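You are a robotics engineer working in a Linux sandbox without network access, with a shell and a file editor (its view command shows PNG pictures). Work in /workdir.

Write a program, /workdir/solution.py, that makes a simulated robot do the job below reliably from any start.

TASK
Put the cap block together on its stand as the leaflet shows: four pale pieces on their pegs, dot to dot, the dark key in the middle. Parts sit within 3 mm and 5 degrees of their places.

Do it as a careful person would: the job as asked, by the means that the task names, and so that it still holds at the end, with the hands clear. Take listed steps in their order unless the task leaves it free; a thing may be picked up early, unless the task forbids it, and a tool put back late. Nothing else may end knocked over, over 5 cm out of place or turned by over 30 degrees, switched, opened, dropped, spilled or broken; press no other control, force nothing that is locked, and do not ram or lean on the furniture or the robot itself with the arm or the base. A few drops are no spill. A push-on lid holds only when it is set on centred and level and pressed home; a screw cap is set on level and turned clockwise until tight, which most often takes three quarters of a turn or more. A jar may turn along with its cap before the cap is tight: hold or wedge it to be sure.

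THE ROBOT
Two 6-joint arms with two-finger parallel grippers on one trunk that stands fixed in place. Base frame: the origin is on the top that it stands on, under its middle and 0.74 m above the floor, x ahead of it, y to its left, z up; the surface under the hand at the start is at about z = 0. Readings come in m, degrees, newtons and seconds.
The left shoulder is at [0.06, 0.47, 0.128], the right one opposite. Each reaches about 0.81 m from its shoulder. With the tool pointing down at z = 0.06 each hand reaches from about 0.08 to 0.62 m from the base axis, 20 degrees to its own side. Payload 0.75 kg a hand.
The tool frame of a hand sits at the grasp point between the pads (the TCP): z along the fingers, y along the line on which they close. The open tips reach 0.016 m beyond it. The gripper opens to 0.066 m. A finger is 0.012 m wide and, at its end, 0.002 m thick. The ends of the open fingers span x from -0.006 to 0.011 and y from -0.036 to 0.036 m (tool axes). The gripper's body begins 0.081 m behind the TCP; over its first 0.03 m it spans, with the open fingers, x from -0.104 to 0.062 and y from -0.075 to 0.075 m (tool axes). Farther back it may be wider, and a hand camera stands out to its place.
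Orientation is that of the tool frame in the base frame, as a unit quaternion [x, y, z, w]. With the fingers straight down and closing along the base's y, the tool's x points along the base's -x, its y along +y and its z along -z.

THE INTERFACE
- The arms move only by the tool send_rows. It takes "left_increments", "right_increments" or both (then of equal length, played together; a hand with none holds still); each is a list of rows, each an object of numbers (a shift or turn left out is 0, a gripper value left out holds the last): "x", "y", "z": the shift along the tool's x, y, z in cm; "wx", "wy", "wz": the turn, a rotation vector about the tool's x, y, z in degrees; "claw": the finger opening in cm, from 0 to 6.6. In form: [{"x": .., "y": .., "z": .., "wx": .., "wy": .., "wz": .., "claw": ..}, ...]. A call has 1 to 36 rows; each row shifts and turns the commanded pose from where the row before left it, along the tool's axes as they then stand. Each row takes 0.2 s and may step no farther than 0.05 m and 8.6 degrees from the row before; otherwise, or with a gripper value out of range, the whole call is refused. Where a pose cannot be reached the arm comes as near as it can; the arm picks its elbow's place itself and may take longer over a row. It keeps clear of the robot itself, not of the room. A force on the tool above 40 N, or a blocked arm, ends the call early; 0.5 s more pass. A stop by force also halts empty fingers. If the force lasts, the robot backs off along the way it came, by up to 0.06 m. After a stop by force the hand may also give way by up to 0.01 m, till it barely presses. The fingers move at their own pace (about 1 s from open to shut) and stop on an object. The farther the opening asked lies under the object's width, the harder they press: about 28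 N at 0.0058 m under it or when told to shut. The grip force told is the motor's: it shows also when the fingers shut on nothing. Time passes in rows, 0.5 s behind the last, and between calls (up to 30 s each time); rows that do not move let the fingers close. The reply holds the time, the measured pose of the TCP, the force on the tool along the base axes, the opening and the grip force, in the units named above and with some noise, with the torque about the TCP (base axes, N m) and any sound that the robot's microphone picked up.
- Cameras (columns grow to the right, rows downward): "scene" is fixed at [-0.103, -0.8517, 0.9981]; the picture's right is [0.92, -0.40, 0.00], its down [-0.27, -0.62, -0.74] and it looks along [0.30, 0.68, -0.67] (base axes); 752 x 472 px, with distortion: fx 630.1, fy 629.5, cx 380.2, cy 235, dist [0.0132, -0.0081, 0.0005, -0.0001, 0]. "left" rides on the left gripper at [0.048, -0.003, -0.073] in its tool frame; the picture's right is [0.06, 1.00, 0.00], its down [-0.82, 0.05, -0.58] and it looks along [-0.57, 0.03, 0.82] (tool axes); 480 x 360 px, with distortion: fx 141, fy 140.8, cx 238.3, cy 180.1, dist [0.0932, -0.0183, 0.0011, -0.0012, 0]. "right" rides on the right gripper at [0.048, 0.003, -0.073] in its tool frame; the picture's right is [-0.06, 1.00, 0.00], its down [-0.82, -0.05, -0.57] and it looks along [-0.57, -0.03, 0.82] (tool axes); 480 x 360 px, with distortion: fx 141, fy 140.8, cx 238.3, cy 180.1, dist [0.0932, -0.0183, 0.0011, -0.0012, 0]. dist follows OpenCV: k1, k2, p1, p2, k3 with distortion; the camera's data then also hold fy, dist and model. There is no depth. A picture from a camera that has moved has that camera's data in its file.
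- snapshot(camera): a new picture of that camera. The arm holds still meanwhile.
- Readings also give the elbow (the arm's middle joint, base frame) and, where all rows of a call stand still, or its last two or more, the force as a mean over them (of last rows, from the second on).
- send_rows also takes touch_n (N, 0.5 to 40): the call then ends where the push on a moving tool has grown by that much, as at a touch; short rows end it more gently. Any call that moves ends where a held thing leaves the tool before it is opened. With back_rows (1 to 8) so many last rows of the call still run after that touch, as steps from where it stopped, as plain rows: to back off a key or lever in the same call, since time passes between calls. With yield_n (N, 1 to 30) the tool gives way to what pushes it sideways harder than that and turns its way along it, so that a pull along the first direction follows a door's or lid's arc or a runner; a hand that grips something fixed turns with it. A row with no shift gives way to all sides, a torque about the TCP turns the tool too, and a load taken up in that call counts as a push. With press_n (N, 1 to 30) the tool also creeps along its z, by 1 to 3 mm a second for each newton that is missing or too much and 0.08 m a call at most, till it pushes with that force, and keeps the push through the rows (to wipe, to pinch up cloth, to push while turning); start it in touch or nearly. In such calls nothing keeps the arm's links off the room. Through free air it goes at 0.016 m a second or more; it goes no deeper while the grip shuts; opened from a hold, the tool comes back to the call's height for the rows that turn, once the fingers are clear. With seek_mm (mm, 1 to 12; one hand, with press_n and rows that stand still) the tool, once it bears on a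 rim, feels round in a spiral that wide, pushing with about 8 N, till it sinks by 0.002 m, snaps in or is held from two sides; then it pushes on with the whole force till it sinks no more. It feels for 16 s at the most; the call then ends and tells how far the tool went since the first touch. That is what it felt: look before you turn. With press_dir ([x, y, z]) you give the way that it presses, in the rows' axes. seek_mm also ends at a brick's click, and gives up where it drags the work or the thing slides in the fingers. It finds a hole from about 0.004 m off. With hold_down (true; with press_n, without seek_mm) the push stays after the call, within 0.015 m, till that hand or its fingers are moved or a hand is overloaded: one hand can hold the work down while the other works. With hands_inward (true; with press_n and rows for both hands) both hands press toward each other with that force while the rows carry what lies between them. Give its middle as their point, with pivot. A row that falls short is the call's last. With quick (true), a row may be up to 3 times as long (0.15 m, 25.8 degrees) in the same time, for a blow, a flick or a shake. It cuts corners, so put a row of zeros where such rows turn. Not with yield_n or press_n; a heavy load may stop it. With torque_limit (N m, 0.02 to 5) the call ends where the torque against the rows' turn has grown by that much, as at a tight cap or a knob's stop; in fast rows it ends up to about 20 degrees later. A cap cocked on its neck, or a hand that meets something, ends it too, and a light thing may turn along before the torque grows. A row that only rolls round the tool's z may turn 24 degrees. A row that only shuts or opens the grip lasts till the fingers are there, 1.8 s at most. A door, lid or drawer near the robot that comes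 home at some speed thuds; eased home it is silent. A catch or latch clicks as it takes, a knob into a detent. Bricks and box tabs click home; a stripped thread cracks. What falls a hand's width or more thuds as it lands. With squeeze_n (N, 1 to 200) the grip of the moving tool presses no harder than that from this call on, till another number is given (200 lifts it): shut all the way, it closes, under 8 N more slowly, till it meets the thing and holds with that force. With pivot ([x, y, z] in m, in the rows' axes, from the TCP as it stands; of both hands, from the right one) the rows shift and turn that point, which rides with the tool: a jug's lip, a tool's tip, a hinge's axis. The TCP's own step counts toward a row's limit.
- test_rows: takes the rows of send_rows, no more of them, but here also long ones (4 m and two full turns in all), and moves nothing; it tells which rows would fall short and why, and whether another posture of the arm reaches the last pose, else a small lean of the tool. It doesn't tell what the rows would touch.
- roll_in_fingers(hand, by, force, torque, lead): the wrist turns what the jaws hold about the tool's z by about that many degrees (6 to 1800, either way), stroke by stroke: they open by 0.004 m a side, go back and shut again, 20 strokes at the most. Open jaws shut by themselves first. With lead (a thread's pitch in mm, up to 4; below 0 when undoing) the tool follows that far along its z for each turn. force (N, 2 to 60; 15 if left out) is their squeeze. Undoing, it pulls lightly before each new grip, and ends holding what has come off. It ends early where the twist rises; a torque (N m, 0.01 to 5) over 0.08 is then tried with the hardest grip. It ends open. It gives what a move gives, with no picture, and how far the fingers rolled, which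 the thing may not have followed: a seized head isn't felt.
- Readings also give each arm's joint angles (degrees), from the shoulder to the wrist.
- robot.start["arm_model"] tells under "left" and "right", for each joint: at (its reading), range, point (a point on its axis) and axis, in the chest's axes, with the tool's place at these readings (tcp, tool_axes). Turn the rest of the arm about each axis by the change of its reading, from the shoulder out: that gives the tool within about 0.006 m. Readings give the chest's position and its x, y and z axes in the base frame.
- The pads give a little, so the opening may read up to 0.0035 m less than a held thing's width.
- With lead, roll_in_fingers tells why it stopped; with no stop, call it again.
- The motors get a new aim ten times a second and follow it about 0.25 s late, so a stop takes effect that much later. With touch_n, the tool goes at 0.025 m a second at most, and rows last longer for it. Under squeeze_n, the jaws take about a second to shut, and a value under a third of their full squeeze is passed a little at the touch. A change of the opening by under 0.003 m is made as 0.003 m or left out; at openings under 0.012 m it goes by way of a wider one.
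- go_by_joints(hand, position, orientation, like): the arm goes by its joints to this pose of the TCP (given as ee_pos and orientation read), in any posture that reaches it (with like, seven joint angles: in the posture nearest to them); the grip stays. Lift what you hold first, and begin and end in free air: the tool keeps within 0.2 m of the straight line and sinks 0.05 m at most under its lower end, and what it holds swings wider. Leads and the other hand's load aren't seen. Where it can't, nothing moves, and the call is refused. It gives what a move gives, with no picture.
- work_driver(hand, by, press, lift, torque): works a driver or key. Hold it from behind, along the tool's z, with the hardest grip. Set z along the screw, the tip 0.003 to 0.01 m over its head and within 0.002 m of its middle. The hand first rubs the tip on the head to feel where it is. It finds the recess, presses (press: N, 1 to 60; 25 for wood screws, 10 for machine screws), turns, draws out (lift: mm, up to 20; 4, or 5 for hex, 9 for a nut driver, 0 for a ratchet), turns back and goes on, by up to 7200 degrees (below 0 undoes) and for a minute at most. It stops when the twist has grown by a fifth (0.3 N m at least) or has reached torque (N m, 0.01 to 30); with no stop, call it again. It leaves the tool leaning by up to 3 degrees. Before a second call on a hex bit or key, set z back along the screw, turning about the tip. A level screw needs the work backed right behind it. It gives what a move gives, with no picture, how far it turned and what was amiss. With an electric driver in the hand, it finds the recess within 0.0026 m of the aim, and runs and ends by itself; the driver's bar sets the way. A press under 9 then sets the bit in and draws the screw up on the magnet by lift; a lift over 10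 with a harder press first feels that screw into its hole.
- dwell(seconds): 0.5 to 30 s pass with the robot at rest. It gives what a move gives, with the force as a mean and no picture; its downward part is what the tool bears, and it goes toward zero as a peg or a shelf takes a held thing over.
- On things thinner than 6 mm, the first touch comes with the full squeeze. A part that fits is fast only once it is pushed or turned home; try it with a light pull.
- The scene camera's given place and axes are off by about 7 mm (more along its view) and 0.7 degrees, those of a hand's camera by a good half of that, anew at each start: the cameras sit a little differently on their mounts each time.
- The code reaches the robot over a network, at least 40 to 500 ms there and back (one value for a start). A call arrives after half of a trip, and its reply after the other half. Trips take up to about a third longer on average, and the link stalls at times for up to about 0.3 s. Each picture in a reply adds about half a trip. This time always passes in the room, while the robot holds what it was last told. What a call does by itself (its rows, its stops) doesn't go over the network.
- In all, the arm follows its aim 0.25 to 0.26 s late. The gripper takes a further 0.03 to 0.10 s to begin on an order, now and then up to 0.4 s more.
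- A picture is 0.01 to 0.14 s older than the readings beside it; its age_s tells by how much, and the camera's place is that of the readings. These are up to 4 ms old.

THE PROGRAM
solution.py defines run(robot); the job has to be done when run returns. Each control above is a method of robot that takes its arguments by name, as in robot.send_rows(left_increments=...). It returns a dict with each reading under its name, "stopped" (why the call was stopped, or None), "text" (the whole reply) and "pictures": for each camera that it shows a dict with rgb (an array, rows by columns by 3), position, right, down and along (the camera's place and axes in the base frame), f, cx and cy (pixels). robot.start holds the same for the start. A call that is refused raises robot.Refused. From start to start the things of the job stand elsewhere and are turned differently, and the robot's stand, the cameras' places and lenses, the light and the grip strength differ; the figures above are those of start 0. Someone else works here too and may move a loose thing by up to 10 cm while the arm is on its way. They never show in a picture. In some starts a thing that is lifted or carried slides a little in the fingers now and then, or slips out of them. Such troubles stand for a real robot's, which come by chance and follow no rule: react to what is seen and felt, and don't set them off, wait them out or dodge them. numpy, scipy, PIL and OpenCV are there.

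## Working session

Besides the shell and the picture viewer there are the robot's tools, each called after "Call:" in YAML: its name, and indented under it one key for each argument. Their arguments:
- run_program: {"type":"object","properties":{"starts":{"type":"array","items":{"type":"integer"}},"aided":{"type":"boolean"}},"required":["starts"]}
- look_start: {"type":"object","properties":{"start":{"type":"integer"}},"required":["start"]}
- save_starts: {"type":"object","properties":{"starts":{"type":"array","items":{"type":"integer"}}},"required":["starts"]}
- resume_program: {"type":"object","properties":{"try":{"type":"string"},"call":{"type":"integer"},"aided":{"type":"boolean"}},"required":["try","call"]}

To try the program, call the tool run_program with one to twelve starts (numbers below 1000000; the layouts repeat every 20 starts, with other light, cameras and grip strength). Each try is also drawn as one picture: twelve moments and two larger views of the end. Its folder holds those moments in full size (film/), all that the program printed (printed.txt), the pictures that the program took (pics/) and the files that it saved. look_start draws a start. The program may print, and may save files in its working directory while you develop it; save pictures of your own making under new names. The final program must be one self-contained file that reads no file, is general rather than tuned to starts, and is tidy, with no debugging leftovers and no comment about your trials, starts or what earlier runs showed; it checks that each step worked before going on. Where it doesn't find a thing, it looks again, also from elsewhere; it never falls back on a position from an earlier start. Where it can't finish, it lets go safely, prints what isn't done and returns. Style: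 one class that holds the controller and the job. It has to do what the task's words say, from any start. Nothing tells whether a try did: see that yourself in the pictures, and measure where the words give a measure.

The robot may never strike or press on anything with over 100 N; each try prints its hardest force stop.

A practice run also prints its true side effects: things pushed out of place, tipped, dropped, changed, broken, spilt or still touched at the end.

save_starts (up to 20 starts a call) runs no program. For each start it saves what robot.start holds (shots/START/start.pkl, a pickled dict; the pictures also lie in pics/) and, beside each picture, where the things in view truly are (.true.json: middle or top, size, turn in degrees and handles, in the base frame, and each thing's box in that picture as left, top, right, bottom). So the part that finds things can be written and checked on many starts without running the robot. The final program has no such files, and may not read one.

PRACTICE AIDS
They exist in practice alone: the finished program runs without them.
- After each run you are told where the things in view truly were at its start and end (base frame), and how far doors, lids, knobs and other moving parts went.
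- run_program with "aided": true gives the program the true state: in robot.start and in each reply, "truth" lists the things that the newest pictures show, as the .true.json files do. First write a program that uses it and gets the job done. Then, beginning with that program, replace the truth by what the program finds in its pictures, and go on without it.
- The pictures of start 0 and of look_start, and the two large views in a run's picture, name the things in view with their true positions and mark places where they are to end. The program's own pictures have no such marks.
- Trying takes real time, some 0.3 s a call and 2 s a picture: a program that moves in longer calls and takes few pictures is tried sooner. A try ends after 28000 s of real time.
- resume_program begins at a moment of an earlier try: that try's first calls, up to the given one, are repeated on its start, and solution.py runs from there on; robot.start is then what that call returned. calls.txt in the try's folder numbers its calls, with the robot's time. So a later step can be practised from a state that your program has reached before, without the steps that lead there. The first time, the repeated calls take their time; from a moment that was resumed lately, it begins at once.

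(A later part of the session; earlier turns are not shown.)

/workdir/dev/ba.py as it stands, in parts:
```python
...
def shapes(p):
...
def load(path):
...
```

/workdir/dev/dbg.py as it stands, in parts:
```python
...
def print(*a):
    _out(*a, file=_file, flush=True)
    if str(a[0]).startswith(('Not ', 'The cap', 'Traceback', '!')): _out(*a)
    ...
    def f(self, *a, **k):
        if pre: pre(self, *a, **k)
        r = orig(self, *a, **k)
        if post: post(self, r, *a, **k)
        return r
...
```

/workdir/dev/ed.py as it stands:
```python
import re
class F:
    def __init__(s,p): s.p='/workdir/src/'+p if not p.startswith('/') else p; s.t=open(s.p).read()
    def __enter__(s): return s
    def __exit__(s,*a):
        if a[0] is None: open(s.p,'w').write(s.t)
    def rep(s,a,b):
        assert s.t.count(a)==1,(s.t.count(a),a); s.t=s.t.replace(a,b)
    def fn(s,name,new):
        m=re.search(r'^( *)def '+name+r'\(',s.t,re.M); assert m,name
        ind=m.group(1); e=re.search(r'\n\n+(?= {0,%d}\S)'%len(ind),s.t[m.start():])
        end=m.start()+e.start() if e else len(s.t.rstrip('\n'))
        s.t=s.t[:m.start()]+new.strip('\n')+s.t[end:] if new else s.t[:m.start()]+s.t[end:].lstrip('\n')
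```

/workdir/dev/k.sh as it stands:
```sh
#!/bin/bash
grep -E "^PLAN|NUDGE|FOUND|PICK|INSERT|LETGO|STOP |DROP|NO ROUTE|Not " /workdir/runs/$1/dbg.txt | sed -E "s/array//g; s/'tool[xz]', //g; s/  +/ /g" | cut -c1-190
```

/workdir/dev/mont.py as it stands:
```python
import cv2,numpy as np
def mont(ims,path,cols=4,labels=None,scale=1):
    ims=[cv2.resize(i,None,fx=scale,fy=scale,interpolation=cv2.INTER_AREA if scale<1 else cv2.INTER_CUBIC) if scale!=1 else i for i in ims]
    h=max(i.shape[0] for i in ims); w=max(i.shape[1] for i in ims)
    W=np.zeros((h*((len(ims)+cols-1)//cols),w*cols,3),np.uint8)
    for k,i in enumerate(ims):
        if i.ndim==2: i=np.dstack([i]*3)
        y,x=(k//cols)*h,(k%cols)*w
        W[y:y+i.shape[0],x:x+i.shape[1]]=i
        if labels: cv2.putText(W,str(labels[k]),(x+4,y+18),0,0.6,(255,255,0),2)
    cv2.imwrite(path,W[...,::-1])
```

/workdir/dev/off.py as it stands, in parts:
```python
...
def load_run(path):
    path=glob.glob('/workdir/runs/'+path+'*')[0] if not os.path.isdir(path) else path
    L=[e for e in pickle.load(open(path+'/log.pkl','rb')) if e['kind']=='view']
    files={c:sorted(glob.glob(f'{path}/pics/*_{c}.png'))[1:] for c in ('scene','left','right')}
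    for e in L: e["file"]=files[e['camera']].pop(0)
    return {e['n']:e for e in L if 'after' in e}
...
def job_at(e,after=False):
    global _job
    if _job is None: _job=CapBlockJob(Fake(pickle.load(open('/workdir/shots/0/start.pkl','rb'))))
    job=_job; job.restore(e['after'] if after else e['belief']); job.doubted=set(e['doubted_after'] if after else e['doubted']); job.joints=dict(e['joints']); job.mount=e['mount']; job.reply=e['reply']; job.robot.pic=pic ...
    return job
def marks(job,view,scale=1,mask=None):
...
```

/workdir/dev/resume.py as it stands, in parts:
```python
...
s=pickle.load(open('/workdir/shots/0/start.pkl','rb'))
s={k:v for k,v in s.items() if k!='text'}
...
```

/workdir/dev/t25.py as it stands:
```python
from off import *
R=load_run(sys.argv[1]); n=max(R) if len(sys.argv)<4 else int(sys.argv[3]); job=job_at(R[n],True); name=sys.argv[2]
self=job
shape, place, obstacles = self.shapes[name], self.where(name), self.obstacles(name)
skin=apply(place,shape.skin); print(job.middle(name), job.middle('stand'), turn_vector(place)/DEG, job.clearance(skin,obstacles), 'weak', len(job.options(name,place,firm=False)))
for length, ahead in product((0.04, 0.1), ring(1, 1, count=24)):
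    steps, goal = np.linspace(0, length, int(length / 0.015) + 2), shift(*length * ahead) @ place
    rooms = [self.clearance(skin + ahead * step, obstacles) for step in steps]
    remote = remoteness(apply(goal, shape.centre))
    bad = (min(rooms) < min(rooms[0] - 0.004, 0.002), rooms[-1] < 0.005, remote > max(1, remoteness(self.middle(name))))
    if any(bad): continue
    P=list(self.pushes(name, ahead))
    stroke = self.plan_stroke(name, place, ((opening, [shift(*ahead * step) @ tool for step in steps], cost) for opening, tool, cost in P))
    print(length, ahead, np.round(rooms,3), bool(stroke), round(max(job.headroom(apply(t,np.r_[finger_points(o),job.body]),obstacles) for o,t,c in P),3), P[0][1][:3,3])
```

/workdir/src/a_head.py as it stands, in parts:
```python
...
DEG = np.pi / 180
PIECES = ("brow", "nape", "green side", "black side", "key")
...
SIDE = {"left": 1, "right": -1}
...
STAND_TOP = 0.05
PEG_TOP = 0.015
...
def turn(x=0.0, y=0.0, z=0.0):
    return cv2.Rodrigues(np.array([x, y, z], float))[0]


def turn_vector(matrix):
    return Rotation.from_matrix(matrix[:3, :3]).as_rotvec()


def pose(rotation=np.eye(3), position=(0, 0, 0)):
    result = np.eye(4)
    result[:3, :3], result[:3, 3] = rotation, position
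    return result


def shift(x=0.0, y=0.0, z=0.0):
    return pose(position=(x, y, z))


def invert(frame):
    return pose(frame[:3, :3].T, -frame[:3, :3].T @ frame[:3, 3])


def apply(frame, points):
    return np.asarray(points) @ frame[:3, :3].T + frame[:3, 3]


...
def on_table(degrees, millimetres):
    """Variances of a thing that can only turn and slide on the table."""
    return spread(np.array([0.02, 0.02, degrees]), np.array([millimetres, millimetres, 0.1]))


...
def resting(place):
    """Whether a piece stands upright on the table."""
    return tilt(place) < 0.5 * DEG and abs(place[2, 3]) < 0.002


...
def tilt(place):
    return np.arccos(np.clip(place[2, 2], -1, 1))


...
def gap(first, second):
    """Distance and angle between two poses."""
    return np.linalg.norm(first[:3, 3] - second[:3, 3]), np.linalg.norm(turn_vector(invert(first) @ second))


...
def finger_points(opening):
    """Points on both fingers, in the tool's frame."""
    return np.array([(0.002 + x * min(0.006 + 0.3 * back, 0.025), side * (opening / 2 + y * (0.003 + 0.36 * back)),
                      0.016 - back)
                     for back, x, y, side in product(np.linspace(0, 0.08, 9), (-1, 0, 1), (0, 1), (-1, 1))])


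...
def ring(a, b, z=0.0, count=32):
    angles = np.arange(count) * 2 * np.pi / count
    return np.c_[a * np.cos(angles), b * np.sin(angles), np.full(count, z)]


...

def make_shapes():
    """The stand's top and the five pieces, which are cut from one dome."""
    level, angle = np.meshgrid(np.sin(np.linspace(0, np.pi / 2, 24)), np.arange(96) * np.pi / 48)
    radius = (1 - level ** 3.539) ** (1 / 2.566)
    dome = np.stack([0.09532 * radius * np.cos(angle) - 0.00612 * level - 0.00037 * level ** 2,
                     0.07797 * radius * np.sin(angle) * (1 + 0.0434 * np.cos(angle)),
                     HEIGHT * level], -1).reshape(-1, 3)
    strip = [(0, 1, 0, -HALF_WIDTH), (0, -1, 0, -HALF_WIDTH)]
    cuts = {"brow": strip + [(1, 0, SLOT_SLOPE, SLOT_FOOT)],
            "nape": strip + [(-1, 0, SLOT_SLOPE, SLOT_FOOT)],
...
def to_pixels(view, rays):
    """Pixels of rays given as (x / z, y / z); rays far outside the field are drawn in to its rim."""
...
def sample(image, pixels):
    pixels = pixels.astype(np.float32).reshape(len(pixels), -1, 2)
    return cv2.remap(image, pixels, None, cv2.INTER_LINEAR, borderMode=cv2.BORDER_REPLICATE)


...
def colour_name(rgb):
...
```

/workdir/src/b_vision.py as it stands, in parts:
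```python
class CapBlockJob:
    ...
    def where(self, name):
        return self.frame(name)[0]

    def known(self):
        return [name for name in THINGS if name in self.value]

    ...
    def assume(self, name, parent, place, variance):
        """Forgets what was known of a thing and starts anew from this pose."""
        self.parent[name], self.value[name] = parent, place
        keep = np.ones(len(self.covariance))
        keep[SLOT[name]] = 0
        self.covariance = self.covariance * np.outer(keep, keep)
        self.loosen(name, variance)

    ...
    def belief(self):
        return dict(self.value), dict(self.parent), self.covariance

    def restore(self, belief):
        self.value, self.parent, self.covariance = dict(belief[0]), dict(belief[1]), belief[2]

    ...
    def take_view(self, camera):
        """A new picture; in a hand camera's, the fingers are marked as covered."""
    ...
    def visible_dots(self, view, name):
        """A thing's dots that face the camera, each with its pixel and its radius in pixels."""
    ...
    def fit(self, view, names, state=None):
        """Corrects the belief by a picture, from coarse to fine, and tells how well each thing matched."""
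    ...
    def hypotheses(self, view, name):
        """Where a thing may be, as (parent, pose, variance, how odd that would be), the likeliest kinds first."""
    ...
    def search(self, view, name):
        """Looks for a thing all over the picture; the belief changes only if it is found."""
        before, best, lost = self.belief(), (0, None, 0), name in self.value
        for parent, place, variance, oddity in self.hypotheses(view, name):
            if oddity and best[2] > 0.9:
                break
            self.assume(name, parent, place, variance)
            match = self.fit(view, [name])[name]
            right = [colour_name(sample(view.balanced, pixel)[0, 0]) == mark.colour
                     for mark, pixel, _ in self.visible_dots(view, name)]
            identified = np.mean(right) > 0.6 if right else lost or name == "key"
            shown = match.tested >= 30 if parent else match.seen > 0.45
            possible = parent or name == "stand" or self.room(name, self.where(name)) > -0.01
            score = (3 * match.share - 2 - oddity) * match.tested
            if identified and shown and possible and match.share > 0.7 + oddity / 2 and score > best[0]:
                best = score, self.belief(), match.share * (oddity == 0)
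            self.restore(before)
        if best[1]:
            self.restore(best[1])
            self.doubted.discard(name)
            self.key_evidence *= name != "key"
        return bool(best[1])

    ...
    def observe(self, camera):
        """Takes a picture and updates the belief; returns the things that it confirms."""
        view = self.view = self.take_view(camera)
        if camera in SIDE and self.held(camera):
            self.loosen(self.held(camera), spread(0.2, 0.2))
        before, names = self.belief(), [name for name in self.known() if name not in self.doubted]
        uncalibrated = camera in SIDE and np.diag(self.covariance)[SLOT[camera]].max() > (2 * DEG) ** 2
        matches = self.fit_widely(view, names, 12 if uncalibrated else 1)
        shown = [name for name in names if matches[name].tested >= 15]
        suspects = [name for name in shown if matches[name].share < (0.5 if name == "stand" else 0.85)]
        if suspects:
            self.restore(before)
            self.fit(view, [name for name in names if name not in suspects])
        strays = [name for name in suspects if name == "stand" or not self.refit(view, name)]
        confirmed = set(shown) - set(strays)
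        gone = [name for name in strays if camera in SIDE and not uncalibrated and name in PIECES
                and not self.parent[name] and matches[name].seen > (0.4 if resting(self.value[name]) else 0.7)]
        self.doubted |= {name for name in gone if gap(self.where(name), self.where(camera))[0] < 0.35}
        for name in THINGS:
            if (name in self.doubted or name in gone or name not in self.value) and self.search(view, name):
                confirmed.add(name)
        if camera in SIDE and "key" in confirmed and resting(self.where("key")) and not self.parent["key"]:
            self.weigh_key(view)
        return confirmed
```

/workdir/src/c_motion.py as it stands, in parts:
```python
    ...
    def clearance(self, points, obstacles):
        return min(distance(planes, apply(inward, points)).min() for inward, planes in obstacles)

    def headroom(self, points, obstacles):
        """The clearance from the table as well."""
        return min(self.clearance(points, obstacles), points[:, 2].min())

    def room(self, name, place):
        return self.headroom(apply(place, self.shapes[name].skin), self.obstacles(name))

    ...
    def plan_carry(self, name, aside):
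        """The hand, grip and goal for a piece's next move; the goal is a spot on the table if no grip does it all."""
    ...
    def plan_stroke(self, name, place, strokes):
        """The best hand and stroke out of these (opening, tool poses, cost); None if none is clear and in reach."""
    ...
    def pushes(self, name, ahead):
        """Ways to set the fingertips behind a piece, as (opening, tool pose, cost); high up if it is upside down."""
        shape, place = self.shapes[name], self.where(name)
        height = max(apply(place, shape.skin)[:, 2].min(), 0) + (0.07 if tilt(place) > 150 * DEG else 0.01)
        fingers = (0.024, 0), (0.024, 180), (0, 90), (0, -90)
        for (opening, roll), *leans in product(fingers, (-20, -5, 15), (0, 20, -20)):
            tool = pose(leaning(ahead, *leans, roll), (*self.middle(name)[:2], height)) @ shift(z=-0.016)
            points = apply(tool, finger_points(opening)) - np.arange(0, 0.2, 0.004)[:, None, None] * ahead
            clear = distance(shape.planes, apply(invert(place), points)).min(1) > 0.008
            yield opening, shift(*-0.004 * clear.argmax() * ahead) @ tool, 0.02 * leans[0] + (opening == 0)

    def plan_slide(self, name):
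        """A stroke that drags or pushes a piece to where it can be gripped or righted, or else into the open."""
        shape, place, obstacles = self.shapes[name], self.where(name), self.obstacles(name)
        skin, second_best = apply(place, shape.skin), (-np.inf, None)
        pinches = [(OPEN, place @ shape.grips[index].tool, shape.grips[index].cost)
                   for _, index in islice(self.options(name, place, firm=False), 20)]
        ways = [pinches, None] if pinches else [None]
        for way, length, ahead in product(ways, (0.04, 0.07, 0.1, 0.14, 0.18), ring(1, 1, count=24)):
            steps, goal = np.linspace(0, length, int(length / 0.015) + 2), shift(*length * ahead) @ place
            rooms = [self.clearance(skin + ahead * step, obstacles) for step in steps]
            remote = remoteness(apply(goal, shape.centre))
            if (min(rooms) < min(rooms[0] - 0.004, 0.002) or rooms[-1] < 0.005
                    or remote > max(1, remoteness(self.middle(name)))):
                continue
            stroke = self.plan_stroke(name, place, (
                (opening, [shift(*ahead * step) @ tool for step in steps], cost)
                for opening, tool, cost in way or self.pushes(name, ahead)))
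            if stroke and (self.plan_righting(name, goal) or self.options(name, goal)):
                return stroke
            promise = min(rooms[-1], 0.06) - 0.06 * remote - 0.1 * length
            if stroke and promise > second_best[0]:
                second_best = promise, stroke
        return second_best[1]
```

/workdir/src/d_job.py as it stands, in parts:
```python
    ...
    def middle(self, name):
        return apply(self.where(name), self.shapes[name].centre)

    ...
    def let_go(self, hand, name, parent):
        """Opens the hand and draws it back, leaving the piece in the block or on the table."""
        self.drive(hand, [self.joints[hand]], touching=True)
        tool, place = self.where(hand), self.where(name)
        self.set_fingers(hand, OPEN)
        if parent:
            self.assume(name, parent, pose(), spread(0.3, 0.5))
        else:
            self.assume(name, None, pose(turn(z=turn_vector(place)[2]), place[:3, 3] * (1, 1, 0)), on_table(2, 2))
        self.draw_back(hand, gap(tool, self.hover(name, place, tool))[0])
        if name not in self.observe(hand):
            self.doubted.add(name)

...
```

View /workdir/v/a.png

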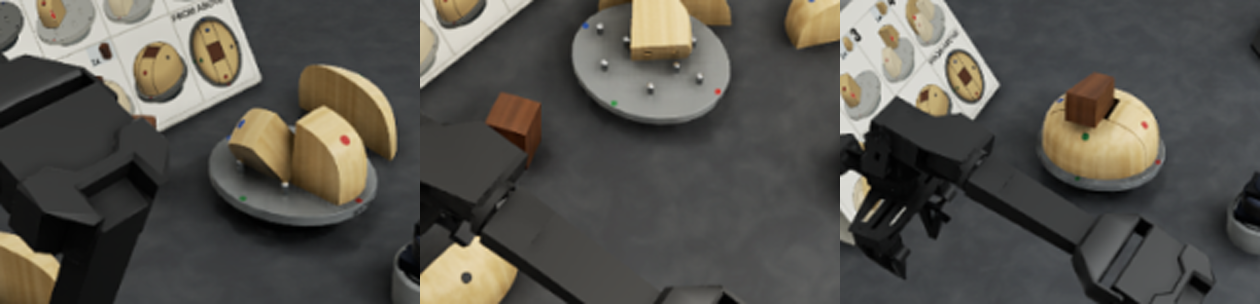

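```bash
cd /workdir/dev; export OMP_NUM_THREADS=1; grep -nE "keyev|found key|^PLAN key|DROP key" ../runs/032_start106/dbg.txt | tail -14 | sed -E 's/  +/ /g' | cut -c1-120 | tr '\n' ';'; echo; for r in 032_start114 032_start2338; do grep -n "DROP" -A30 ../runs/$r/dbg.txt | grep -E " see |DROP" | tail -7 | cut -c1-110; done; grep -E "found key|NUDGE key" ../runs/032_start111/dbg.txt | tail -3; python3 t25.py 032_start111 key | head -5 | cut -c1-200
```

```text
434: keyev 280.7 -54;453: keyev 280.7 -54;456:PLAN key [286.75 161.84 43.64] ('left', 'toolz', array([ 0.26, 0. , -0.96]), 'toolx', array([-0.96, 0. , -0.26]), 'a;461: keyev 312.2 -54;464: keyev 350.7 -54;467: keyev 403.6 -54;470: keyev 471.6 -54;478:! DROP key [272.87 55.28 170.43] [-0.07 -0. 1. ];486: found key [327.85 161.91 24.81] [-83.63 39.45 -35.75] up [-0.04 -1. -0.01] None free;496:PLAN key [328.65 162.11 23.88] None;512: found key [353.07 169.33 24.7 ] [-85.52 33.13 -33.75] up [ 0.01 -1. 0. ] None free;523:PLAN key [352.26 168.88 24.49] None;538: found key [323.86 137.43 43.12] [ 1.82 1.89 129.28] up [0.01 0.03 1. ] None free;549:PLAN key [325.24 137.54 43.96] ('left', 'toolz', array([ 0.26, 0. , -0.96]), 'toolx', array([ 0.96, -0. , 0.26]), 'a;
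218:! DROP brow [279.06  28.31 153.55] [ 0.06 -0.04  1.  ]
227- #125 see left {'st': '77/92', 'na': '3/3', 'gr': '34/34', 'ke': '36/41'} ['gr', 'ke', 'st'] ('DOUBT', {'b
232- #127 see left {'st': '47/56', 'na': '10/10', 'gr': '23/23', 'ke': '60/71'} ['gr', 'ke', 'st'] ('DOUBT', {
236- #129 see left {'st': '73/90', 'na': '12/12', 'gr': '15/16', 'ke': '58/61'} ['gr', 'ke', 'st'] ('DOUBT', {
240- #131 see left {'st': '34/45', 'na': '35/36', 'ke': '34/35'} ['ke', 'na', 'st'] ('DOUBT', {'brow'}) 
244- #133 see left {'st': '32/85', 'gr': '54/71'} ['gr'] ('DOUBT', {'brow'}) 
248- #135 see left {'st': '24/34', 'gr': '10/13', 'bl': '101/104', 'ke': '35/37'} ['bl', 'ke', 'st'] ('DOUBT',
198- #102 see right {'st': '40/46', 'br': '47/48', 'na': '99/101', 'ke': '21/22'} ['br', 'ke', 'na', 'st']  
312:! DROP nape [287.05 -33.15 150.48] [-0.47  0.27  0.84]
322- #180 see right {'st': '39/62', 'br': '55/67', 'bl': '29/31', 'ke': '36/39'} ['bl', 'br', 'ke', 'st'] ('DO
326- #182 see right {'st': '58/65', 'br': '61/70', 'gr': '58/59', 'bl': '37/39', 'ke': '20/22'} ['bl', 'br', '
332- #184 see right {'st': '36/58', 'br': '16/26', 'gr': '5/5', 'ke': '12/22'} ['br', 'ke', 'st'] ('DOUBT', {'
335- #186 see right {'st': '72/80', 'br': '52/57', 'gr': '58/60', 'bl': '36/37'} ['bl', 'br', 'gr', 'st'] ('DO
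339- #188 see right {'st': '4/5', 'bl': '28/29', 'ke': '46/50'} ['bl', 'ke'] ('DOUBT', {'nape'}) 
NUDGE key [274.1  -3.5 157. ] [-0.04 -0.97  0.25]
  found key [274.03  -3.82 156.81] [-76.34   2.96   1.91] up [-0.06 -0.97  0.24] None free
NUDGE key [274.22  -3.42 156.91] [-0.05 -0.96  0.27]
[ 0.2742 -0.0034  0.1569] [ 0.2695 -0.0185  0.0497] [-74.2394   2.2739   1.8182] 0.0015595166517662629 weak 0
```

```bash
cd /workdir/dev; export OMP_NUM_THREADS=1; cat > t28.py <<'E'
from off import *
R=load_run(sys.argv[1]); name=sys.argv[2]; ims=[]
for n in map(int,sys.argv[3:]):
    e=R[n]; self=job=job_at(e,True); self.offered=set(); view=job.take_view(e['camera'])
    before=self.belief(); out=[]; t=time.time()
    for parent, place, variance, oddity in list(self.hypotheses(view, name)):
        self.assume(name, parent, place, variance)
        m=self.fit(view,[name])[name]
        right = [colour_name(sample(view.balanced, pixel)[0, 0]) == mark.colour for mark, pixel, _ in self.visible_dots(view, name)]
        out.append((round(m.share,2),int(m.tested),round(float(m.seen),2),oddity,right,round(float(self.room(name,self.where(name))),3),(self.middle(name)*1000).round(),self.where(name)[2,:3].round(2),self.belief()))
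        self.restore(before)
    out=[o for o in out if o[1]>15]; out.sort(key=lambda o:-(3*o[0]-2)*o[1])
    print(n,len(out),round(time.time()-t,1))
    for o in out[:2]: print('   ',*o[:-1])
    if out: self.restore(out[0][-1])
    im=marks(job,view,2.6); 
    c=apply(invert(job.where(view.camera+' camera')),job.middle('stand')+[0,0,.03]); p=(to_pixels(view,c[None,:2]/c[2])[0]*2.6).astype(int)
    x,y=np.clip(p-150,0,[im.shape[1]-300,im.shape[0]-300]); ims.append(im[y:y+300,x:x+300])
mont(ims,'../v/'+os.environ.get('O','a')+'.png',4,labels=sys.argv[3:])
E
python3 t28.py 032_start114 brow 125 127 129 131; O=b python3 t28.py 032_start2338 nape 180 182 184 186; python3 -c "
import cv2,numpy as np
cv2.imwrite('../v/a.png',np.vstack([cv2.imread('../v/a.png'),cv2.imread('../v/b.png')]))"
```

```text
125 33 3.1
    0.98 43 0.67 0.3 [] -0.022 [336.  -5.  88.] [-0.94 -0.17 -0.29]
    0.81 21 0.4 0.1 [] -0.033 [370.  -9.  36.] [ 0.94  0.02 -0.35]
127 7 2.2
    0.83 30 0.56 0.3 [] -0.013 [343.  -9.  92.] [0.13 0.94 0.31]
    0.67 30 0.57 0.3 [] -0.017 [337.  -6.  89.] [-0.96 -0.1  -0.26]
129 40 3.7
    0.88 42 0.63 0.3 [] -0.026 [344.   1.  86.] [-0.89  0.08 -0.44]
    0.83 36 0.54 0.3 [] -0.025 [336.  -7.  87.] [-0.98 -0.16  0.11]
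131 0 0.1
180 41 3.9
    0.99 79 0.85 0.3 [True] -0.014 [250.   2. 100.] [-0.   -0.58  0.82]
    0.97 78 0.84 0.3 [True] -0.014 [250.   1. 100.] [ 0.   -0.57  0.82]
182 41 3.2
    0.95 40 0.67 0.3 [] -0.014 [248.   0. 100.] [ 0.   -0.51  0.86]
    0.95 40 0.67 0.3 [] -0.014 [249.  -0. 100.] [-0.   -0.51  0.86]
184 41 4.7
    0.97 98 0.8 0.3 [True] -0.014 [249.   2. 101.] [-0.02 -0.57  0.82]
    0.71 82 0.73 0.3 [] 0.009 [247.  -1. 106.] [-0.36 -0.91 -0.19]
186 0 1.3
```

View /workdir/v/a.png

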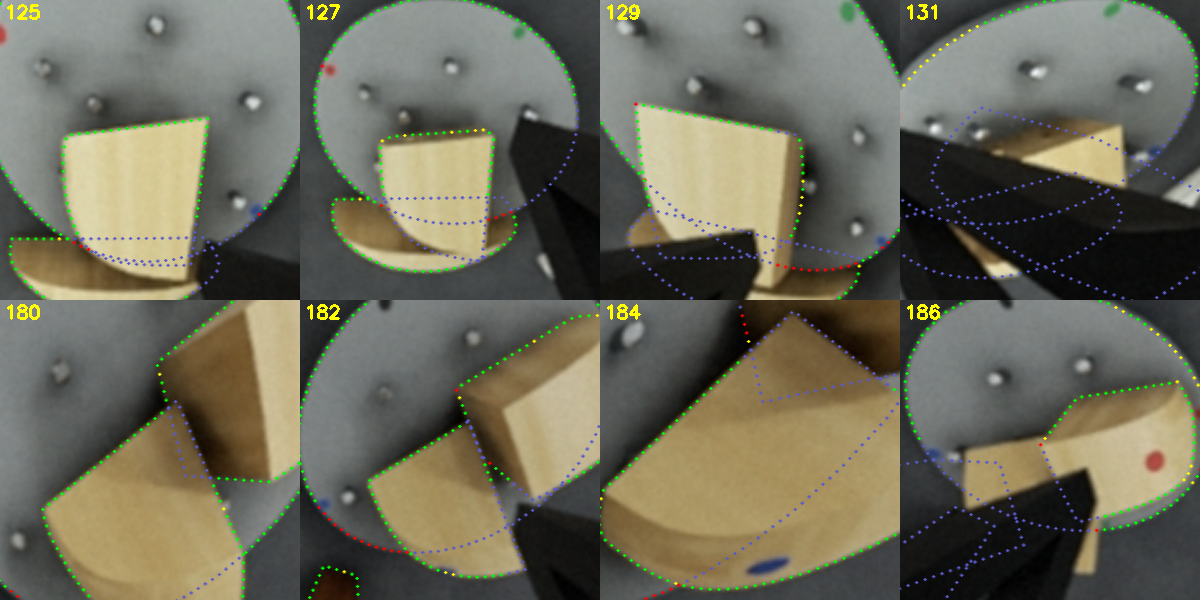

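```bash
cd /workdir/src; PYTHONPATH=../dev python3 - <<'E'
from ed import F
with F('a_head.py') as f:
    f.rep('''def make_shapes():
''','''def stood(shape, place):
    """The pose on the table of a piece that is about upright."""
    return pose(turn(z=turn_vector(place)[2]), apply(place, shape.centre * (1, 1, 0)) * (1, 1, 0)) @ shape.upright


def make_shapes():
''')
with F('b_vision.py') as f:
    f.rep('''    def known(self):
''','''    def lowest(self, name):
        return apply(self.where(name), self.shapes[name].corners)[:, 2].min()

    def raised(self, name):
        """Whether a piece lies up on the stand or the block, where it may dip between pegs or into a gap."""
        return self.lowest(name) > STAND_TOP - 0.01

    def known(self):
''')
    f.rep('''            possible = parent or name == "stand" or self.room(name, self.where(name)) > -0.01
''','''            possible = parent or name == "stand" or self.room(name, self.where(name)) > -0.01 - 0.01 * self.raised(name)
''')
    f.rep('''        if camera in SIDE and "key" in confirmed''','''        for name in confirmed & set(PIECES):
            place = self.where(name)
            if not (self.parent[name] or resting(place)) and tilt(place) < 3 * DEG and self.lowest(name) < 0.003:
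                self.assume(name, None, stood(self.shapes[name], place), on_table(2, 2))
        if camera in SIDE and "key" in confirmed''')
with F('c_motion.py') as f:
    f.rep('''        height = max(apply(place, shape.skin)[:, 2].min(), 0) + (0.07 if tilt(place) > 150 * DEG else 0.01)
''','''        floor = max(self.lowest(name), STAND_TOP + PEG_TOP if self.raised(name) else 0)
        height = floor + (0.07 if tilt(place) > 150 * DEG else 0.01)
''')
    f.rep('''        ways = [pinches, None] if pinches else [None]
        for way, length, ahead in product(ways, (0.04, 0.07, 0.1, 0.14, 0.18), ring(1, 1, count=24)):
''','''        ways, give = [pinches, None] if pinches else [None], 0.012 if self.raised(name) else 0.004
        headings = self.random.permutation(ring(1, 1, count=24))
        for way, length, ahead in product(ways, (0.04, 0.07, 0.1, 0.14, 0.18), headings):
''')
    f.rep('''min(rooms[0] - 0.004, 0.002)''','''min(rooms[0] - give, 0.002)''')
with F('d_job.py') as f:
    f.rep('''pose(turn(z=turn_vector(place)[2]), place[:3, 3] * (1, 1, 0)), on_table(2, 2))''','''stood(self.shapes[name], place), on_table(2, 2))''')
E
awk 'length>120{print FILENAME": "FNR}' *.py; cd ../dev; export OMP_NUM_THREADS=1; cat resume.py | head -20; cat > t29.py <<'E'
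from off import *
R=load_run(sys.argv[1]); name=sys.argv[2]; done=0
for n in [n for n in R if n>=int(sys.argv[3])][:int(sys.argv[4])]:
    e=R[n]; job=job_at(e,True); job.offered=set(); view=job.take_view(e['camera'])
    if name not in job.doubted or job.search(view,name):
        print(n,e['camera'],(job.middle(name)*1000).round(),job.where(name)[2,:3].round(2),round(job.room(name,job.where(name)),3),end=' ')
        if done<2:
            done+=1; p=job.plan_carry(name,False); s=p or job.plan_slide(name)
            print('carry' if p else s and (s.hand,s.opening,[((job.where(name)@t)[:3,3]*1000).round() for t in (s.tools[0],s.tools[-1])]),end='')
        print()
E
python3 t29.py 032_start114 brow 125 60; python3 t29.py 032_start2338 nape 180 3; python3 t29.py 032_start111 key 280 2
```

```text
# usage: resume.py RUN N [testfile]  -> writes solution.py that goes on from view N of that run
from off import *
import base64,subprocess
subprocess.run('/workdir/build.sh')
e=load_run(sys.argv[1])[int(sys.argv[2])]
st=e.get('state') or dict(value=e['after'][0],parent=e['after'][1],covariance=e['after'][2],joints=e['joints'],mount=e['mount'],doubted=e['doubted_after'],leaflet=e.get('leaflet'),working=e['camera'],sag={h:SAG for h in SIDE},heading={h:np.zeros(6) for h in SIDE},command={h:arm_frames(h,e['joints'][h]+SAG)[0] for h in SIDE})
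s=pickle.load(open('/workdir/shots/0/start.pkl','rb'))
s={k:v for k,v in s.items() if k!='text'}
s['pictures']={c:{k:v for k,v in p.items() if k!='rgb'} for c,p in s['pictures'].items()}
with open('/workdir/solution.py','a') as f:
    f.write("import base64\n_STATE,_START=pickle.loads(base64.b64decode(%r))\n"%base64.b64encode(pickle.dumps((st,s))))
    if len(sys.argv)>3: f.write(open(sys.argv[3]).read())
146 right [344. -12.  86.] [0.   0.96 0.28] -0.014 ('right', 0.024, [array([422.,   9.,  90.]), array([248., -38.,  90.])])
150 right [344. -11.  86.] [-0.    0.96  0.29] -0.015 ('right', 0.024, [array([422.,   9.,  90.]), array([248., -37.,  90.])])
170 left [362.   0. 101.] [-0.97 -0.24  0.03] -0.009 
220 right [344. -10.  81.] [-0.04  0.97  0.24] -0.02 
180 right [250.   2. 100.] [-0.   -0.58  0.82] -0.014 carry
182 right [248.   0. 100.] [ 0.   -0.51  0.86] -0.014 carry
184 right [249.   2. 101.] [-0.02 -0.57  0.82] -0.014 
281 right [274.  -4. 157.] [-0.03 -0.97  0.24] 0.0 None
283 right [274.  -3. 157.] [-0.04 -0.97  0.25] 0.001 None
```

```bash
cd /workdir/dev; export OMP_NUM_THREADS=1; cat > t30.py <<'E'
from off import *
R=load_run('032_start111'); self=job=job_at(R[283],True); name='key'
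shape, place, obstacles = self.shapes[name], self.where(name), self.obstacles(name)
skin=apply(place,shape.skin); print(job.lowest(name), job.doubted, job.parent)
for ahead in ring(1,1,count=8):
    steps=np.linspace(0,0.07,6); rooms=[self.clearance(skin + ahead * step, obstacles) for step in steps]
    P=list(self.pushes(name, ahead))
    stroke = self.plan_stroke(name, place, ((opening, [shift(*ahead * step) @ tool for step in steps], cost) for opening, tool, cost in P))
    print(ahead.round(1),(np.array(rooms)*1000).round(), bool(stroke), round(max(job.headroom(apply(t,np.r_[finger_points(o),job.body]),obstacles) for o,t,c in P),3))
E
python3 t30.py | cut -c1-200
```

```text
0.12144391670030663 set() {'left': None, 'left base': None, 'left camera': 'left', 'right': None, 'right base': None, 'right camera': 'right', 'scene camera': None, 'stand': None, 'brow': 'stand', 'na
[1. 0. 0.] [ 1. -4. -6. -6. -5. -3.] False 0.007
[0.7 0.7 0. ] [  1.  -5. -11.  -9.  -7.  -3.] False 0.007
[0. 1. 0.] [  1.  -2.  -6.  -9. -10.  -7.] False 0.016
[-0.7  0.7  0. ] [  1.  -4.  -9. -14.  -8.  -6.] False 0.014
[-1.  0.  0.] [  1.  -4. -10. -11. -11.  -7.] False 0.018
[-0.7 -0.7  0. ] [  1.  -6. -10.  -8.  -7.  -3.] False 0.037
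[-0. -1.  0.] [  1. -10.  -9.  -5.  -2.   1.] False 0.04
[ 0.7 -0.7  0. ] [ 1. -6. -9. -7. -3.  2.] False 0.031
```

```bash
cd /workdir/src; PYTHONPATH=../dev python3 - <<'E'
from ed import F
with F('c_motion.py') as f:
    f.rep('''        floor = max(self.lowest(name), STAND_TOP + PEG_TOP if self.raised(name) else 0)
        height = floor + (0.07 if tilt(place) > 150 * DEG else 0.01)
''','''        height = self.middle(name)[2] if self.raised(name) else 0.07 if tilt(place) > 150 * DEG else 0.01
''')
E
cd ../dev; export OMP_NUM_THREADS=1; python3 t29.py 032_start114 brow 146 1; python3 t29.py 032_start111 key 283 1; python3 resume.py 032_start114 125
```

```text
146 right [344. -12.  86.] [0.   0.96 0.28] -0.014 ('left', 0.024, [array([402.,   9., 100.]), array([228., -37., 100.])])
283 right [274.  -3. 157.] [-0.04 -0.97  0.25] 0.001 ('right', 0.024, [array([269., -73., 171.]), array([269., 107., 171.])])
1637 solution.py
```

Call:
resume_program:
  try: "032_start114"
  call: 125
  aided: true

```text
start 114: the program ran to its end; ended at 2937 s after 766 calls; force stops 2, the hardest at 58 N; side effects: none; picture: runs/033_start114/film.png
truly, at the start (base frame, m): brow piece middle [0.239, 0.152, 0.044], turned -103.0 degrees; nape piece middle [0.191, -0.172, 0.043], turned -43.0 degrees; side piece middle [0.385, -0.096, 0.043], turned 120.0 degrees; side piece middle [0.34, 0.393, 0.043], turned 171.0 degrees; block key middle [0.415, 0.201, 0.044], turned 104.0 degrees
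truly, at the end (base frame, m): brow piece middle [0.103, -0.145, 0.034], turned 135.0 degrees; nape piece middle [0.248, -0.255, 0.043], turned 17.0 degrees; side piece middle [0.434, -0.077, 0.043], turned 120.0 degrees; side piece middle [0.34, 0.393, 0.043], turned 171.0 degrees; block key middle [0.415, 0.201, 0.044], turned 104.0 degrees
Not done: the block doesn't come together.
Not in the block: brow, nape, green side, black side, key.
cpu 485
```

```bash
cd /workdir; dev/k.sh 033_start114 | cut -c1-150 | awk 'NR<=22'; echo ...; dev/k.sh 033_start114 | cut -c1-150 | tail -7; grep -E "limit|blocked" runs/033_start114/dbg.txt | cut -c1-120 | sort | uniq -c | head -5; python3 - <<'E'
import cv2,glob,numpy as np
t=[]
for f in sorted(glob.glob('runs/033_start114/film/*'))[-4:]:
    im=cv2.imread(f); h,w=im.shape[:2]
    c=im[int(h*.2):int(h*.75),int(w*.3):int(w*.8)]
    t.append(cv2.resize(c,(320,int(320*c.shape[0]/c.shape[1])),interpolation=cv2.INTER_CUBIC))
cv2.imwrite('v/a.png',np.hstack(t))
E
```

```text
PLAN brow [343.81 -11.42 86.22] None
NUDGE brow [343.81 -11.42 86.22] [0. 0.95 0.3 ]
PLANPUSH brow ('left', 0.024, ([-0. , -0.47, -0.88]), ([386.24, 38.59, 100.31]), ([287.24, -60.41, 100.31]))
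 STOP stopped in row 31 (left hand): the arm was blocked (hand on something outside); the commanded pose is now the 
PLAN brow [341.97 -26.91 87.61] None
NUDGE brow [341.97 -26.91 87.61] [0.25 0.95 0.15]
PLANPUSH brow ('left', 0.024, ([-0.09, -0.34, -0.94]), ([399.33, -21.45, 102.59]), ([219.33, -21.45, 102.59]))
 STOP stopped in row 35 (left hand): the force on the tool changed by as much as was asked; the commanded pose now l
PLAN brow [337.94 -18.83 86.34] None
NUDGE brow [337.94 -18.83 86.34] [0.34 0.94 0.06]
PLANPUSH brow ('left', 0.024, ([-0.09, -0.34, -0.94]), ([399.31, -13.37, 101.31]), ([219.31, -13.37, 101.31]))
 STOP stopped in row 36 (left hand): the force on the tool changed by as much as was asked; the commanded pose now l
PLAN brow [334.64 -12.78 85.56] None
NUDGE brow [334.64 -12.78 85.56] [0.31 0.95 0.07]
PLANPUSH brow ('left', 0.024, ([-0.09, -0.34, -0.94]), ([396.01, -7.32, 100.54]), ([216.01, -7.32, 100.54]))
 STOP stopped in row 35 (left hand): the force on the tool changed by as much as was asked; the commanded pose now l
PLAN brow [337.8 -4.71 84.55] None
NUDGE brow [337.8 -4.71 84.55] [0. 0.97 0.25]
PLANPUSH brow ('left', 0.024, ([-0.24, -0.41, -0.88]), ([395.68, 16.35, 98.64]), ([221.81, -30.24, 98.64]))
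 STOP stopped in row 35 (left hand): the arm was blocked (hand on something outside); the commanded pose is now the 
PLAN brow [335.38 -4.89 84.38] None
NUDGE brow [335.38 -4.89 84.38] [0. 0.97 0.25]
...
PICK brow False
PLAN brow [ 106.51 -154.32 35.93] ('left', ([-0.81, 0. , -0.59]), ([-0.59, 0. , 0.81]), 'at', ([-55., 0., 47.]), (([0.18, 0.2 , 0. ]), ([ 0., 0., 135.
PICK brow False
PLAN brow [ 93.01 -174.41 49.63] ('right', ([ 0.39, 0. , -0.92]), ([ 0.92, -0. , 0.39]), 'at', ([-55., 0., 47.]), False)
PICK brow False
Not done: the block doesn't come together.
Not in the block: brow, nape, green side, black side, key.
      1   STOP stopped in row 10 (right hand): the force on the tool passed its limit at 58 N (the readings are from after th
      1   STOP stopped in row 31 (left hand): the arm was blocked (hand on something outside); the commanded pose is now the 
      1   STOP stopped in row 32 (left hand): the arm was blocked (hand on something outside); the commanded pose is now the 
      8   STOP stopped in row 34 (left hand): the arm was blocked (hand on something outside); the commanded pose is now the 
      5   STOP stopped in row 35 (left hand): the arm was blocked (hand on something outside); the commanded pose is now the 
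```

View /workdir/v/a.png

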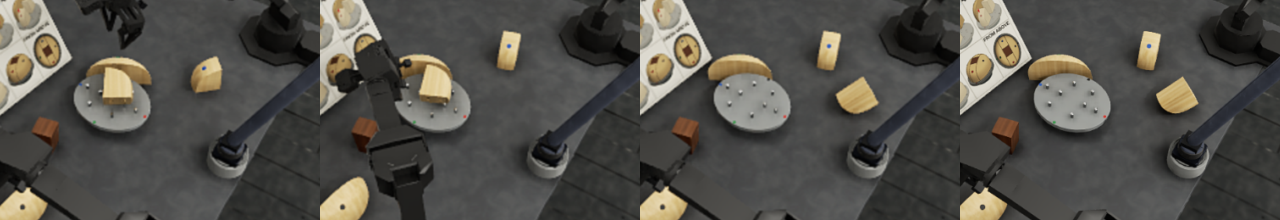

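```bash
cd /workdir; f=runs/033_start114/dbg.txt; grep -E "passed its limit" -B6 -A1 $f | grep -vE "refit|route" | sed -E 's/  +/ /g' | cut -c1-165; echo; n=$(grep -n "^PLAN brow" $f | tail -3 | head -1 | cut -d: -f1); tail -n +$((n-4)) $f | grep -vE "route|^END" | sed -E "s/  +/ /g; s/array//g; s/ miss .*F/ F/; s/\{.*('br': '[0-9\/]*').*\} \[/\1 [/" | cut -c1-135 | head -34
```

```text
 #192 t947 drive r at [131.79 -62.01 111.15] miss [-265.49 17.79 -90.13] [-14.62 -42.55 77.98] F[-0. -3. -0.] 
 keyev 143.0 -165
 #193 see right {'st': '18/22', 'na': '12/97', 'gr': '39/40', 'bl': '30/33', 'ke': '15/18'} ['bl', 'gr', 'ke', 'na', 'st'] 
 STOP stopped in row 10 (right hand): the force on the tool passed its limit at 58 N (the readings are from after th
 #195 t952 drive r at [ 149.4 -170.15 34.5 ] miss [-187.79 -124.51 -194.9 ] [ 43.58 26.53 -151.39] F[ 0. -3. 1.] STOPPED 
--
 #394 t1638 drive r at [ 252.77 -211.24 99.96] miss [ 7.89 60.39 -77.83] [ -6.08 -29.39 60.15] F[-4. 3. 17.] 
 #395 see right {'st': '21/83', 'br': '5/97', 'gr': '0/44', 'ke': '0/2'} ['gr'] ('DOUBT', {'brow', 'nape'}) 
 STOP stopped in row 4 (right hand): the force on the tool passed its limit at 40 N (the readings are from after the
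 #397 t1652 drive r at [ 257.16 -204.56 94.57] miss [ -22.84 265.44 -205.43] [ 22.74 -24.78 -16.62] F[ 1. 0. -2.] STOPPED 

 #749 see right 'br': '76/76' ['bl', 'br', 'gr', 'na'] 
 #750 t2878 drive r at [ 188.53 -196.7 147.7 ] F[0. 2. 2.] 
 #751 see right 'br': '86/88' ['br', 'gr', 'st'] 
PLAN brow [ 107.12 -148.07 33.96] ('left', 'toolz', ([-0.88, 0. , -0.48]), 'toolx', ([-0.48, 0. , 0.88]), 'at', ([-55., 0., 47.]), (([ 
 #752 t2886 drive r at [ 280.28 -469.65 301.64] F[ 0. 1. -2.] 
 #753 t2894 drive l at [218.21 -48.08 122.82] F[-2. 5. -0.] 
 refit brow True 48 60
 #754 see left 'br': '48/60' ['br', 'na'] 
 #755 t2897 drive l at [190.48 -72.74 102.22] F[-2. 5. 0.] 
 #756 t2898 drive l at [192.56 -73.57 104.33] F[-3. 4. -0.] 
 refit brow False 52 71
 found brow [ 106.51 -154.32 35.93] [-119.8 -53.3 -78.08] up [ 0.92 -0.02 -0.39] None free
 #757 see left 'br': '52/71' ['br', 'na'] 
 #758 t2904 drive l at [219.8 -48.44 123.53] F[ 3. -4. -2.] 
PICK brow False
PLAN brow [ 106.51 -154.32 35.93] ('left', 'toolz', ([-0.81, 0. , -0.59]), 'toolx', ([-0.59, 0. , 0.81]), 'at', ([-55., 0., 47.]), (([0
 #759 t2908 drive l at [211.63 -39.71 127.29] F[ 5. -6. -2.] 
 refit brow False 38 59
 found brow [ 93.01 -174.41 49.63] [ 34.17 12.67 -117.48] up [-0.5 0.08 0.86] None free
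 #760 see left 'br': '39/59' ['br', 'na'] 
 #761 t2912 drive l at [211.23 -40.03 126.5 ] F[ 4. -5. -1.] 
PICK brow False
PLAN brow [ 93.01 -174.41 49.63] ('right', 'toolz', ([ 0.39, 0. , -0.92]), 'toolx', ([ 0.92, -0. , 0.39]), 'at', ([-55., 0., 47.]), Fal
 #762 t2921 drive l at [276.79 469.02 304.53] F[ 2. -1. 2.] 
 #763 t2926 drive r at [ 80.31 -181.41 128.54] F[1. 0. 1.] 
 refit brow False 10 98
 refit key True 14 25
 found brow [ 107.6 -148.28 33.74] [-125.63 -47.53 -70.2 ] up [ 0.87 -0.12 -0.48] None free
 keyev 305.1 -165
 #764 see right 'br': '12/99' ['bl', 'br', 'ke', 'na', 'st'] 
 #765 t2931 drive r at [ 79.56 -181.41 128.27] F[0. 1. 0.] 
PICK brow False
Not done: the block doesn't come together.
 #766 t2937 drive r at [ 279.16 -469.21 300.23] F[ 1. 0. -3.] 
```

```bash
cd /workdir/dev; export OMP_NUM_THREADS=1; cat > t31.py <<'E'
import pickle,sys,numpy as np
for run in sys.argv[1:]:
    L=[e for e in pickle.load(open(f'/workdir/runs/{run}/log.pkl','rb')) if e['kind']=='view' and 'reply' in e]
    last=None; out=[]
    for e in L:
        if e['camera']=='scene': continue
        o='left' if e['camera']=='right' else 'right'; p=(o[0],*np.round(np.array(e['reply'][o+'_ee_pos'])*1000).astype(int).tolist())
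        if last is None or p[0]!=last[0] or max(abs(a-b) for a,b in zip(p[1:],last[1:]))>2: out.append(f"#{e['n']}{p}"); last=p
    print(run,' '.join(out[:16]).replace(', ',','))
E
python3 t31.py 033_start114 027_start201 028_start213; f=../runs/033_start114/dbg.txt; grep -E "^ +#19[0-2] " -B3 $f | grep -vE "refit|keyev" | sed -E 's/  +/ /g' | cut -c1-150 | tail -8;  grep -m1 "was blocked" $f; grep -m1 "as much as" $f
```

```text
033_start114 #2('r',272,-470,301) #5('l',274,475,307) #12('r',272,-472,301) #23('l',276,475,307) #30('r',272,-471,302) #42('l',273,476,307) #49('r',273,-470,305) #62('l',276,474,308) #69('r',274,-470,303) #80('l',279,474,308) #87('r',274,-469,298) #100('l',275,477,310) #107('r',273,-469,299) #119('l',277,475,308) #126('r',275,-470,299) #139('l',276,475,305)
027_start201 #7('r',279,-469,302) #18('l',280,474,303) #39('r',280,-470,304) #68('l',278,472,306) #152('r',280,-469,305) #244('l',276,475,304) #321('r',277,-466,305)
028_start213 #7('r',279,-470,302) #18('l',285,467,303) #47('r',282,-468,305) #144('l',283,468,304) #167('r',280,-468,304)
 route 11 top 0.264 cpu 0.1
 #189 t937 drive r at [ 192.94 -216.69 90.7 ] miss [-137.46 -197.1 -172.91] [-28.06 -59.93 146.47] F[2. 2. 9.] 
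 #190 see right {'na': '60/80', 'gr': '29/29'} ['gr', 'na'] 
 route 25 top 0.213 cpu 0.2
 #192 t947 drive r at [131.79 -62.01 111.15] miss [-265.49 17.79 -90.13] [-14.62 -42.55 77.98] F[-0. -3. -0.] 
  STOP stopped in row 31 (left hand): the arm was blocked (hand on something outside); the commanded pose is now the 
  STOP stopped in row 35 (left hand): the force on the tool changed by as much as was asked; the commanded pose now l
```

```bash
cd /workdir; f=runs/033_start114/dbg.txt; grep -E "drive r|STOP " $f | sed -E 's/  +/ /g; s/stopped in //' | awk '/#189 /{print; exit} {print}' | tail -9 | cut -c1-140; python3 - <<'E'
import pickle,numpy as np
np.set_printoptions(precision=0,suppress=True)
L=[e for e in pickle.load(open('/workdir/runs/033_start114/log.pkl','rb')) if e['kind']=='view' and 'reply' in e]
for e in L:
    if 30<e['n']<192 and e['n']%3==0 and e['camera']=='left': print(e['n'],np.array(e['reply']['right_ee_pos'])*1000,np.array(e['reply']['right_joint angles']),end=' | ')
print()
for e in L:
    if 183<e['n']<194: print(e['n'],e['camera'],np.array(e['reply']['right_ee_pos'])*1000,np.array(e['reply']['right_joint angles']))
E
```

```text
 STOP row 35 (left hand): the arm was blocked (hand on something outside); the commanded pose is now the 
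 #157 t836 drive r at [342.49 -9.15 254.34] miss [9.12 0.02 5.13] [ 0.67 0.05 -0.47] F[-4. -6. -5.] 
 #159 t841 drive r at [340.12 -1.94 268.7 ] miss [5.12 3.92 4.22] [ 1.31 -0.39 0.06] F[-1. -4. -2.] 
 #161 t842 drive r at [339.4 -0.16 272.54] miss [-54.86 79.06 71.26] [-11.9 -39.37 64.13] F[-0. -1. -0.] 
 #164 t856 drive r at [380.62 -71.73 421.08] miss [100.62 398.27 121.08] [-17.27 -38.84 100.86] F[3. 5. 4.] 
 STOP row 34 (left hand): the force on the tool changed by as much as was asked; the commanded pose now l
 #179 t900 drive r at [ 42.46 -83.46 119.62] miss [-290.83 -74.66 -129.6 ] [-21.57 -39.14 99.97] F[ 1. -0. 1.] 
 #182 t909 drive r at [181.22 -91.32 184.2 ] miss [ -98.78 378.68 -115.8 ] [-35.68 -34.79 151.76] F[ 0. -3. -2.] 
 #189 t937 drive r at [ 192.94 -216.69 90.7 ] miss [-137.46 -197.1 -172.91] [-28.06 -59.93 146.47] F[2. 2. 9.] 
33 [ 271. -471.  302.] [ -1. -27.   0. 102.   1. 104.   2.] | 69 [ 274. -470.  303.] [ -1. -26.   0. 101.   1. 104.   2.] | 87 [ 274. -469.  298.] [ -1. -26.   0. 102.   1. 104.   2.] | 90 [ 273. -469.  298.] [ -1. -26.   0. 102.   1. 104.   2.] | 126 [ 275. -470.  299.] [ -1. -26.   0. 102.   1. 104.   2.] | 129 [ 275. -470.  299.] [ -1. -26.   0. 102.   1. 104.   2.] | 186 [179. -94. 184.] [ 86.  -6.   0. 113. -34.  55. -54.] | 
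184 left [178. -95. 184.] [ 86.  -6.   0. 113. -34.  55. -54.]
186 left [179. -94. 184.] [ 86.  -6.   0. 113. -34.  55. -54.]
190 right [ 190. -220.   92.] [  63.  -26.    0.  150.   -1.   23. -152.]
193 right [129. -66. 111.] [ 83.   8.   0. 103.  -7.  61.  18.]
```

```bash
cd /workdir; f=runs/033_start114/dbg.txt; sed -n '/#159 t841/,/#164 t856/p' $f | grep -vE "refit|keyev|found" | sed -E 's/  +/ /g' | cut -c1-330; grep -h "STOP " runs/0{27,28,29,30,31,32}*/dbg.txt | sed -E 's/.*\): //; s/[0-9]+/N/g' | cut -c1-60 | sort | uniq -c; grep -h -o "TEXT .*" runs/0{27,28,29,30,31,32}*/dbg.txt | sed -E 's/-?[0-9.]+/N/g' | cut -c1-150 | sort | uniq -c | sort -rn | head -5
```

```text
 #159 t841 drive r at [340.12 -1.94 268.7 ] miss [5.12 3.92 4.22] [ 1.31 -0.39 0.06] F[-1. -4. -2.] 
 #160 see right {'st': '81/112', 'br': '74/74', 'gr': '64/68', 'bl': '15/15', 'ke': '26/29'} ['bl', 'br', 'gr', 'ke', 'st'] 
 route 9 top 0.261 cpu 0.1
 #161 t842 drive r at [339.4 -0.16 272.54] miss [-54.86 79.06 71.26] [-11.9 -39.37 64.13] F[-0. -1. -0.] 
 #162 see right {'st': '84/108', 'br': '73/74', 'gr': '61/65', 'bl': '12/12', 'ke': '29/31'} ['br', 'gr', 'ke', 'st'] 
PLAN brow [335.6 -4.82 84.91] None
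NUDGE brow [335.6 -4.82 84.91] [0.01 0.96 0.26]
PLANPUSH brow ('left', 0.024, array([-0.24, -0.41, -0.88]), array([393.48, 16.24, 99. ]), array([219.61, -30.35, 99. ]))
 route 28 top 0.336 cpu 0.2
 #164 t856 drive r at [380.62 -71.73 421.08] miss [100.62 398.27 121.08] [-17.27 -38.84 100.86] F[3. 5. 4.] 
     46 it sank and bears again, or is held from two sides; the comm
     30 the held thing left the tool; the commanded pose is now the 
     28 TEXT the right tool went since the first touch: [N, N, N]
     22 TEXT the left tool went since the first touch: [N, N, N]
      3 TEXT heard: thud
```

```bash
cd /workdir; grep -E " 8(3[5-9]|4[0-9]|5[0-7])\.[0-9] s" runs/033_start114/calls.txt | tr '\n' ';'; echo; python3 - <<'E'
import pickle,numpy as np
np.set_printoptions(precision=1,suppress=True,linewidth=200)
L=pickle.load(open('/workdir/runs/033_start114/log.pkl','rb'))
for i,e in enumerate(L):
    if e['kind']=='view' and e['n'] in (160,162):
        r=e['reply']; print(e['n'],r['stopped'],r['time_s'],[k for k in r if not k.startswith(('left','right','chest'))]); print([l[:200] for l in r['text'].split('\n') if not l.startswith(('left_','right_','chest'))])
        d=L[i-1]; print(np.degrees(d['goal']),np.degrees(d['q']),np.degrees(d['cmd']))
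E
```

```text
282 835.8 s send_rows;283 836.0 s snapshot;284 840.7 s send_rows;285 841.0 s snapshot;286 842.3 s send_rows;287 842.5 s snapshot;288 853.7 s send_rows;289 855.5 s send_rows;
160 None 840.7 ['stopped', 'text', 'time_s', 'stops so far', 'truth']
['time_s: 840.7', "right joints allow a turn about the tool's z of: [170.0, -170.0]", 'stops so far: 5']
[ 58.9  38.5  24.5   1.2 107.    2.9] [ 58.5  41.7  17.6   1.7 109.3   2.7] [ 59.6  37.1  24.6   0.1 106.1   3.1]
162 None 842.3 ['stopped', 'text', 'time_s', 'stops so far', 'truth']
['time_s: 842.3', 'right hand out of reach, approached as far as the arm can: row 1 (row 1: the arm is stretched; short by 0.008 m and 2.0 degrees)', "right joints allow a turn about the tool's z of: [170.0, -170.0]", 'stops so far: 5']
[37.5 23.1 68.5 32.2 80.8 48.9] [ 58.5  44.5  11.2   2.1 112.2   3.6] [38.2 20.5 69.4 31.3 79.6 49.2]
```

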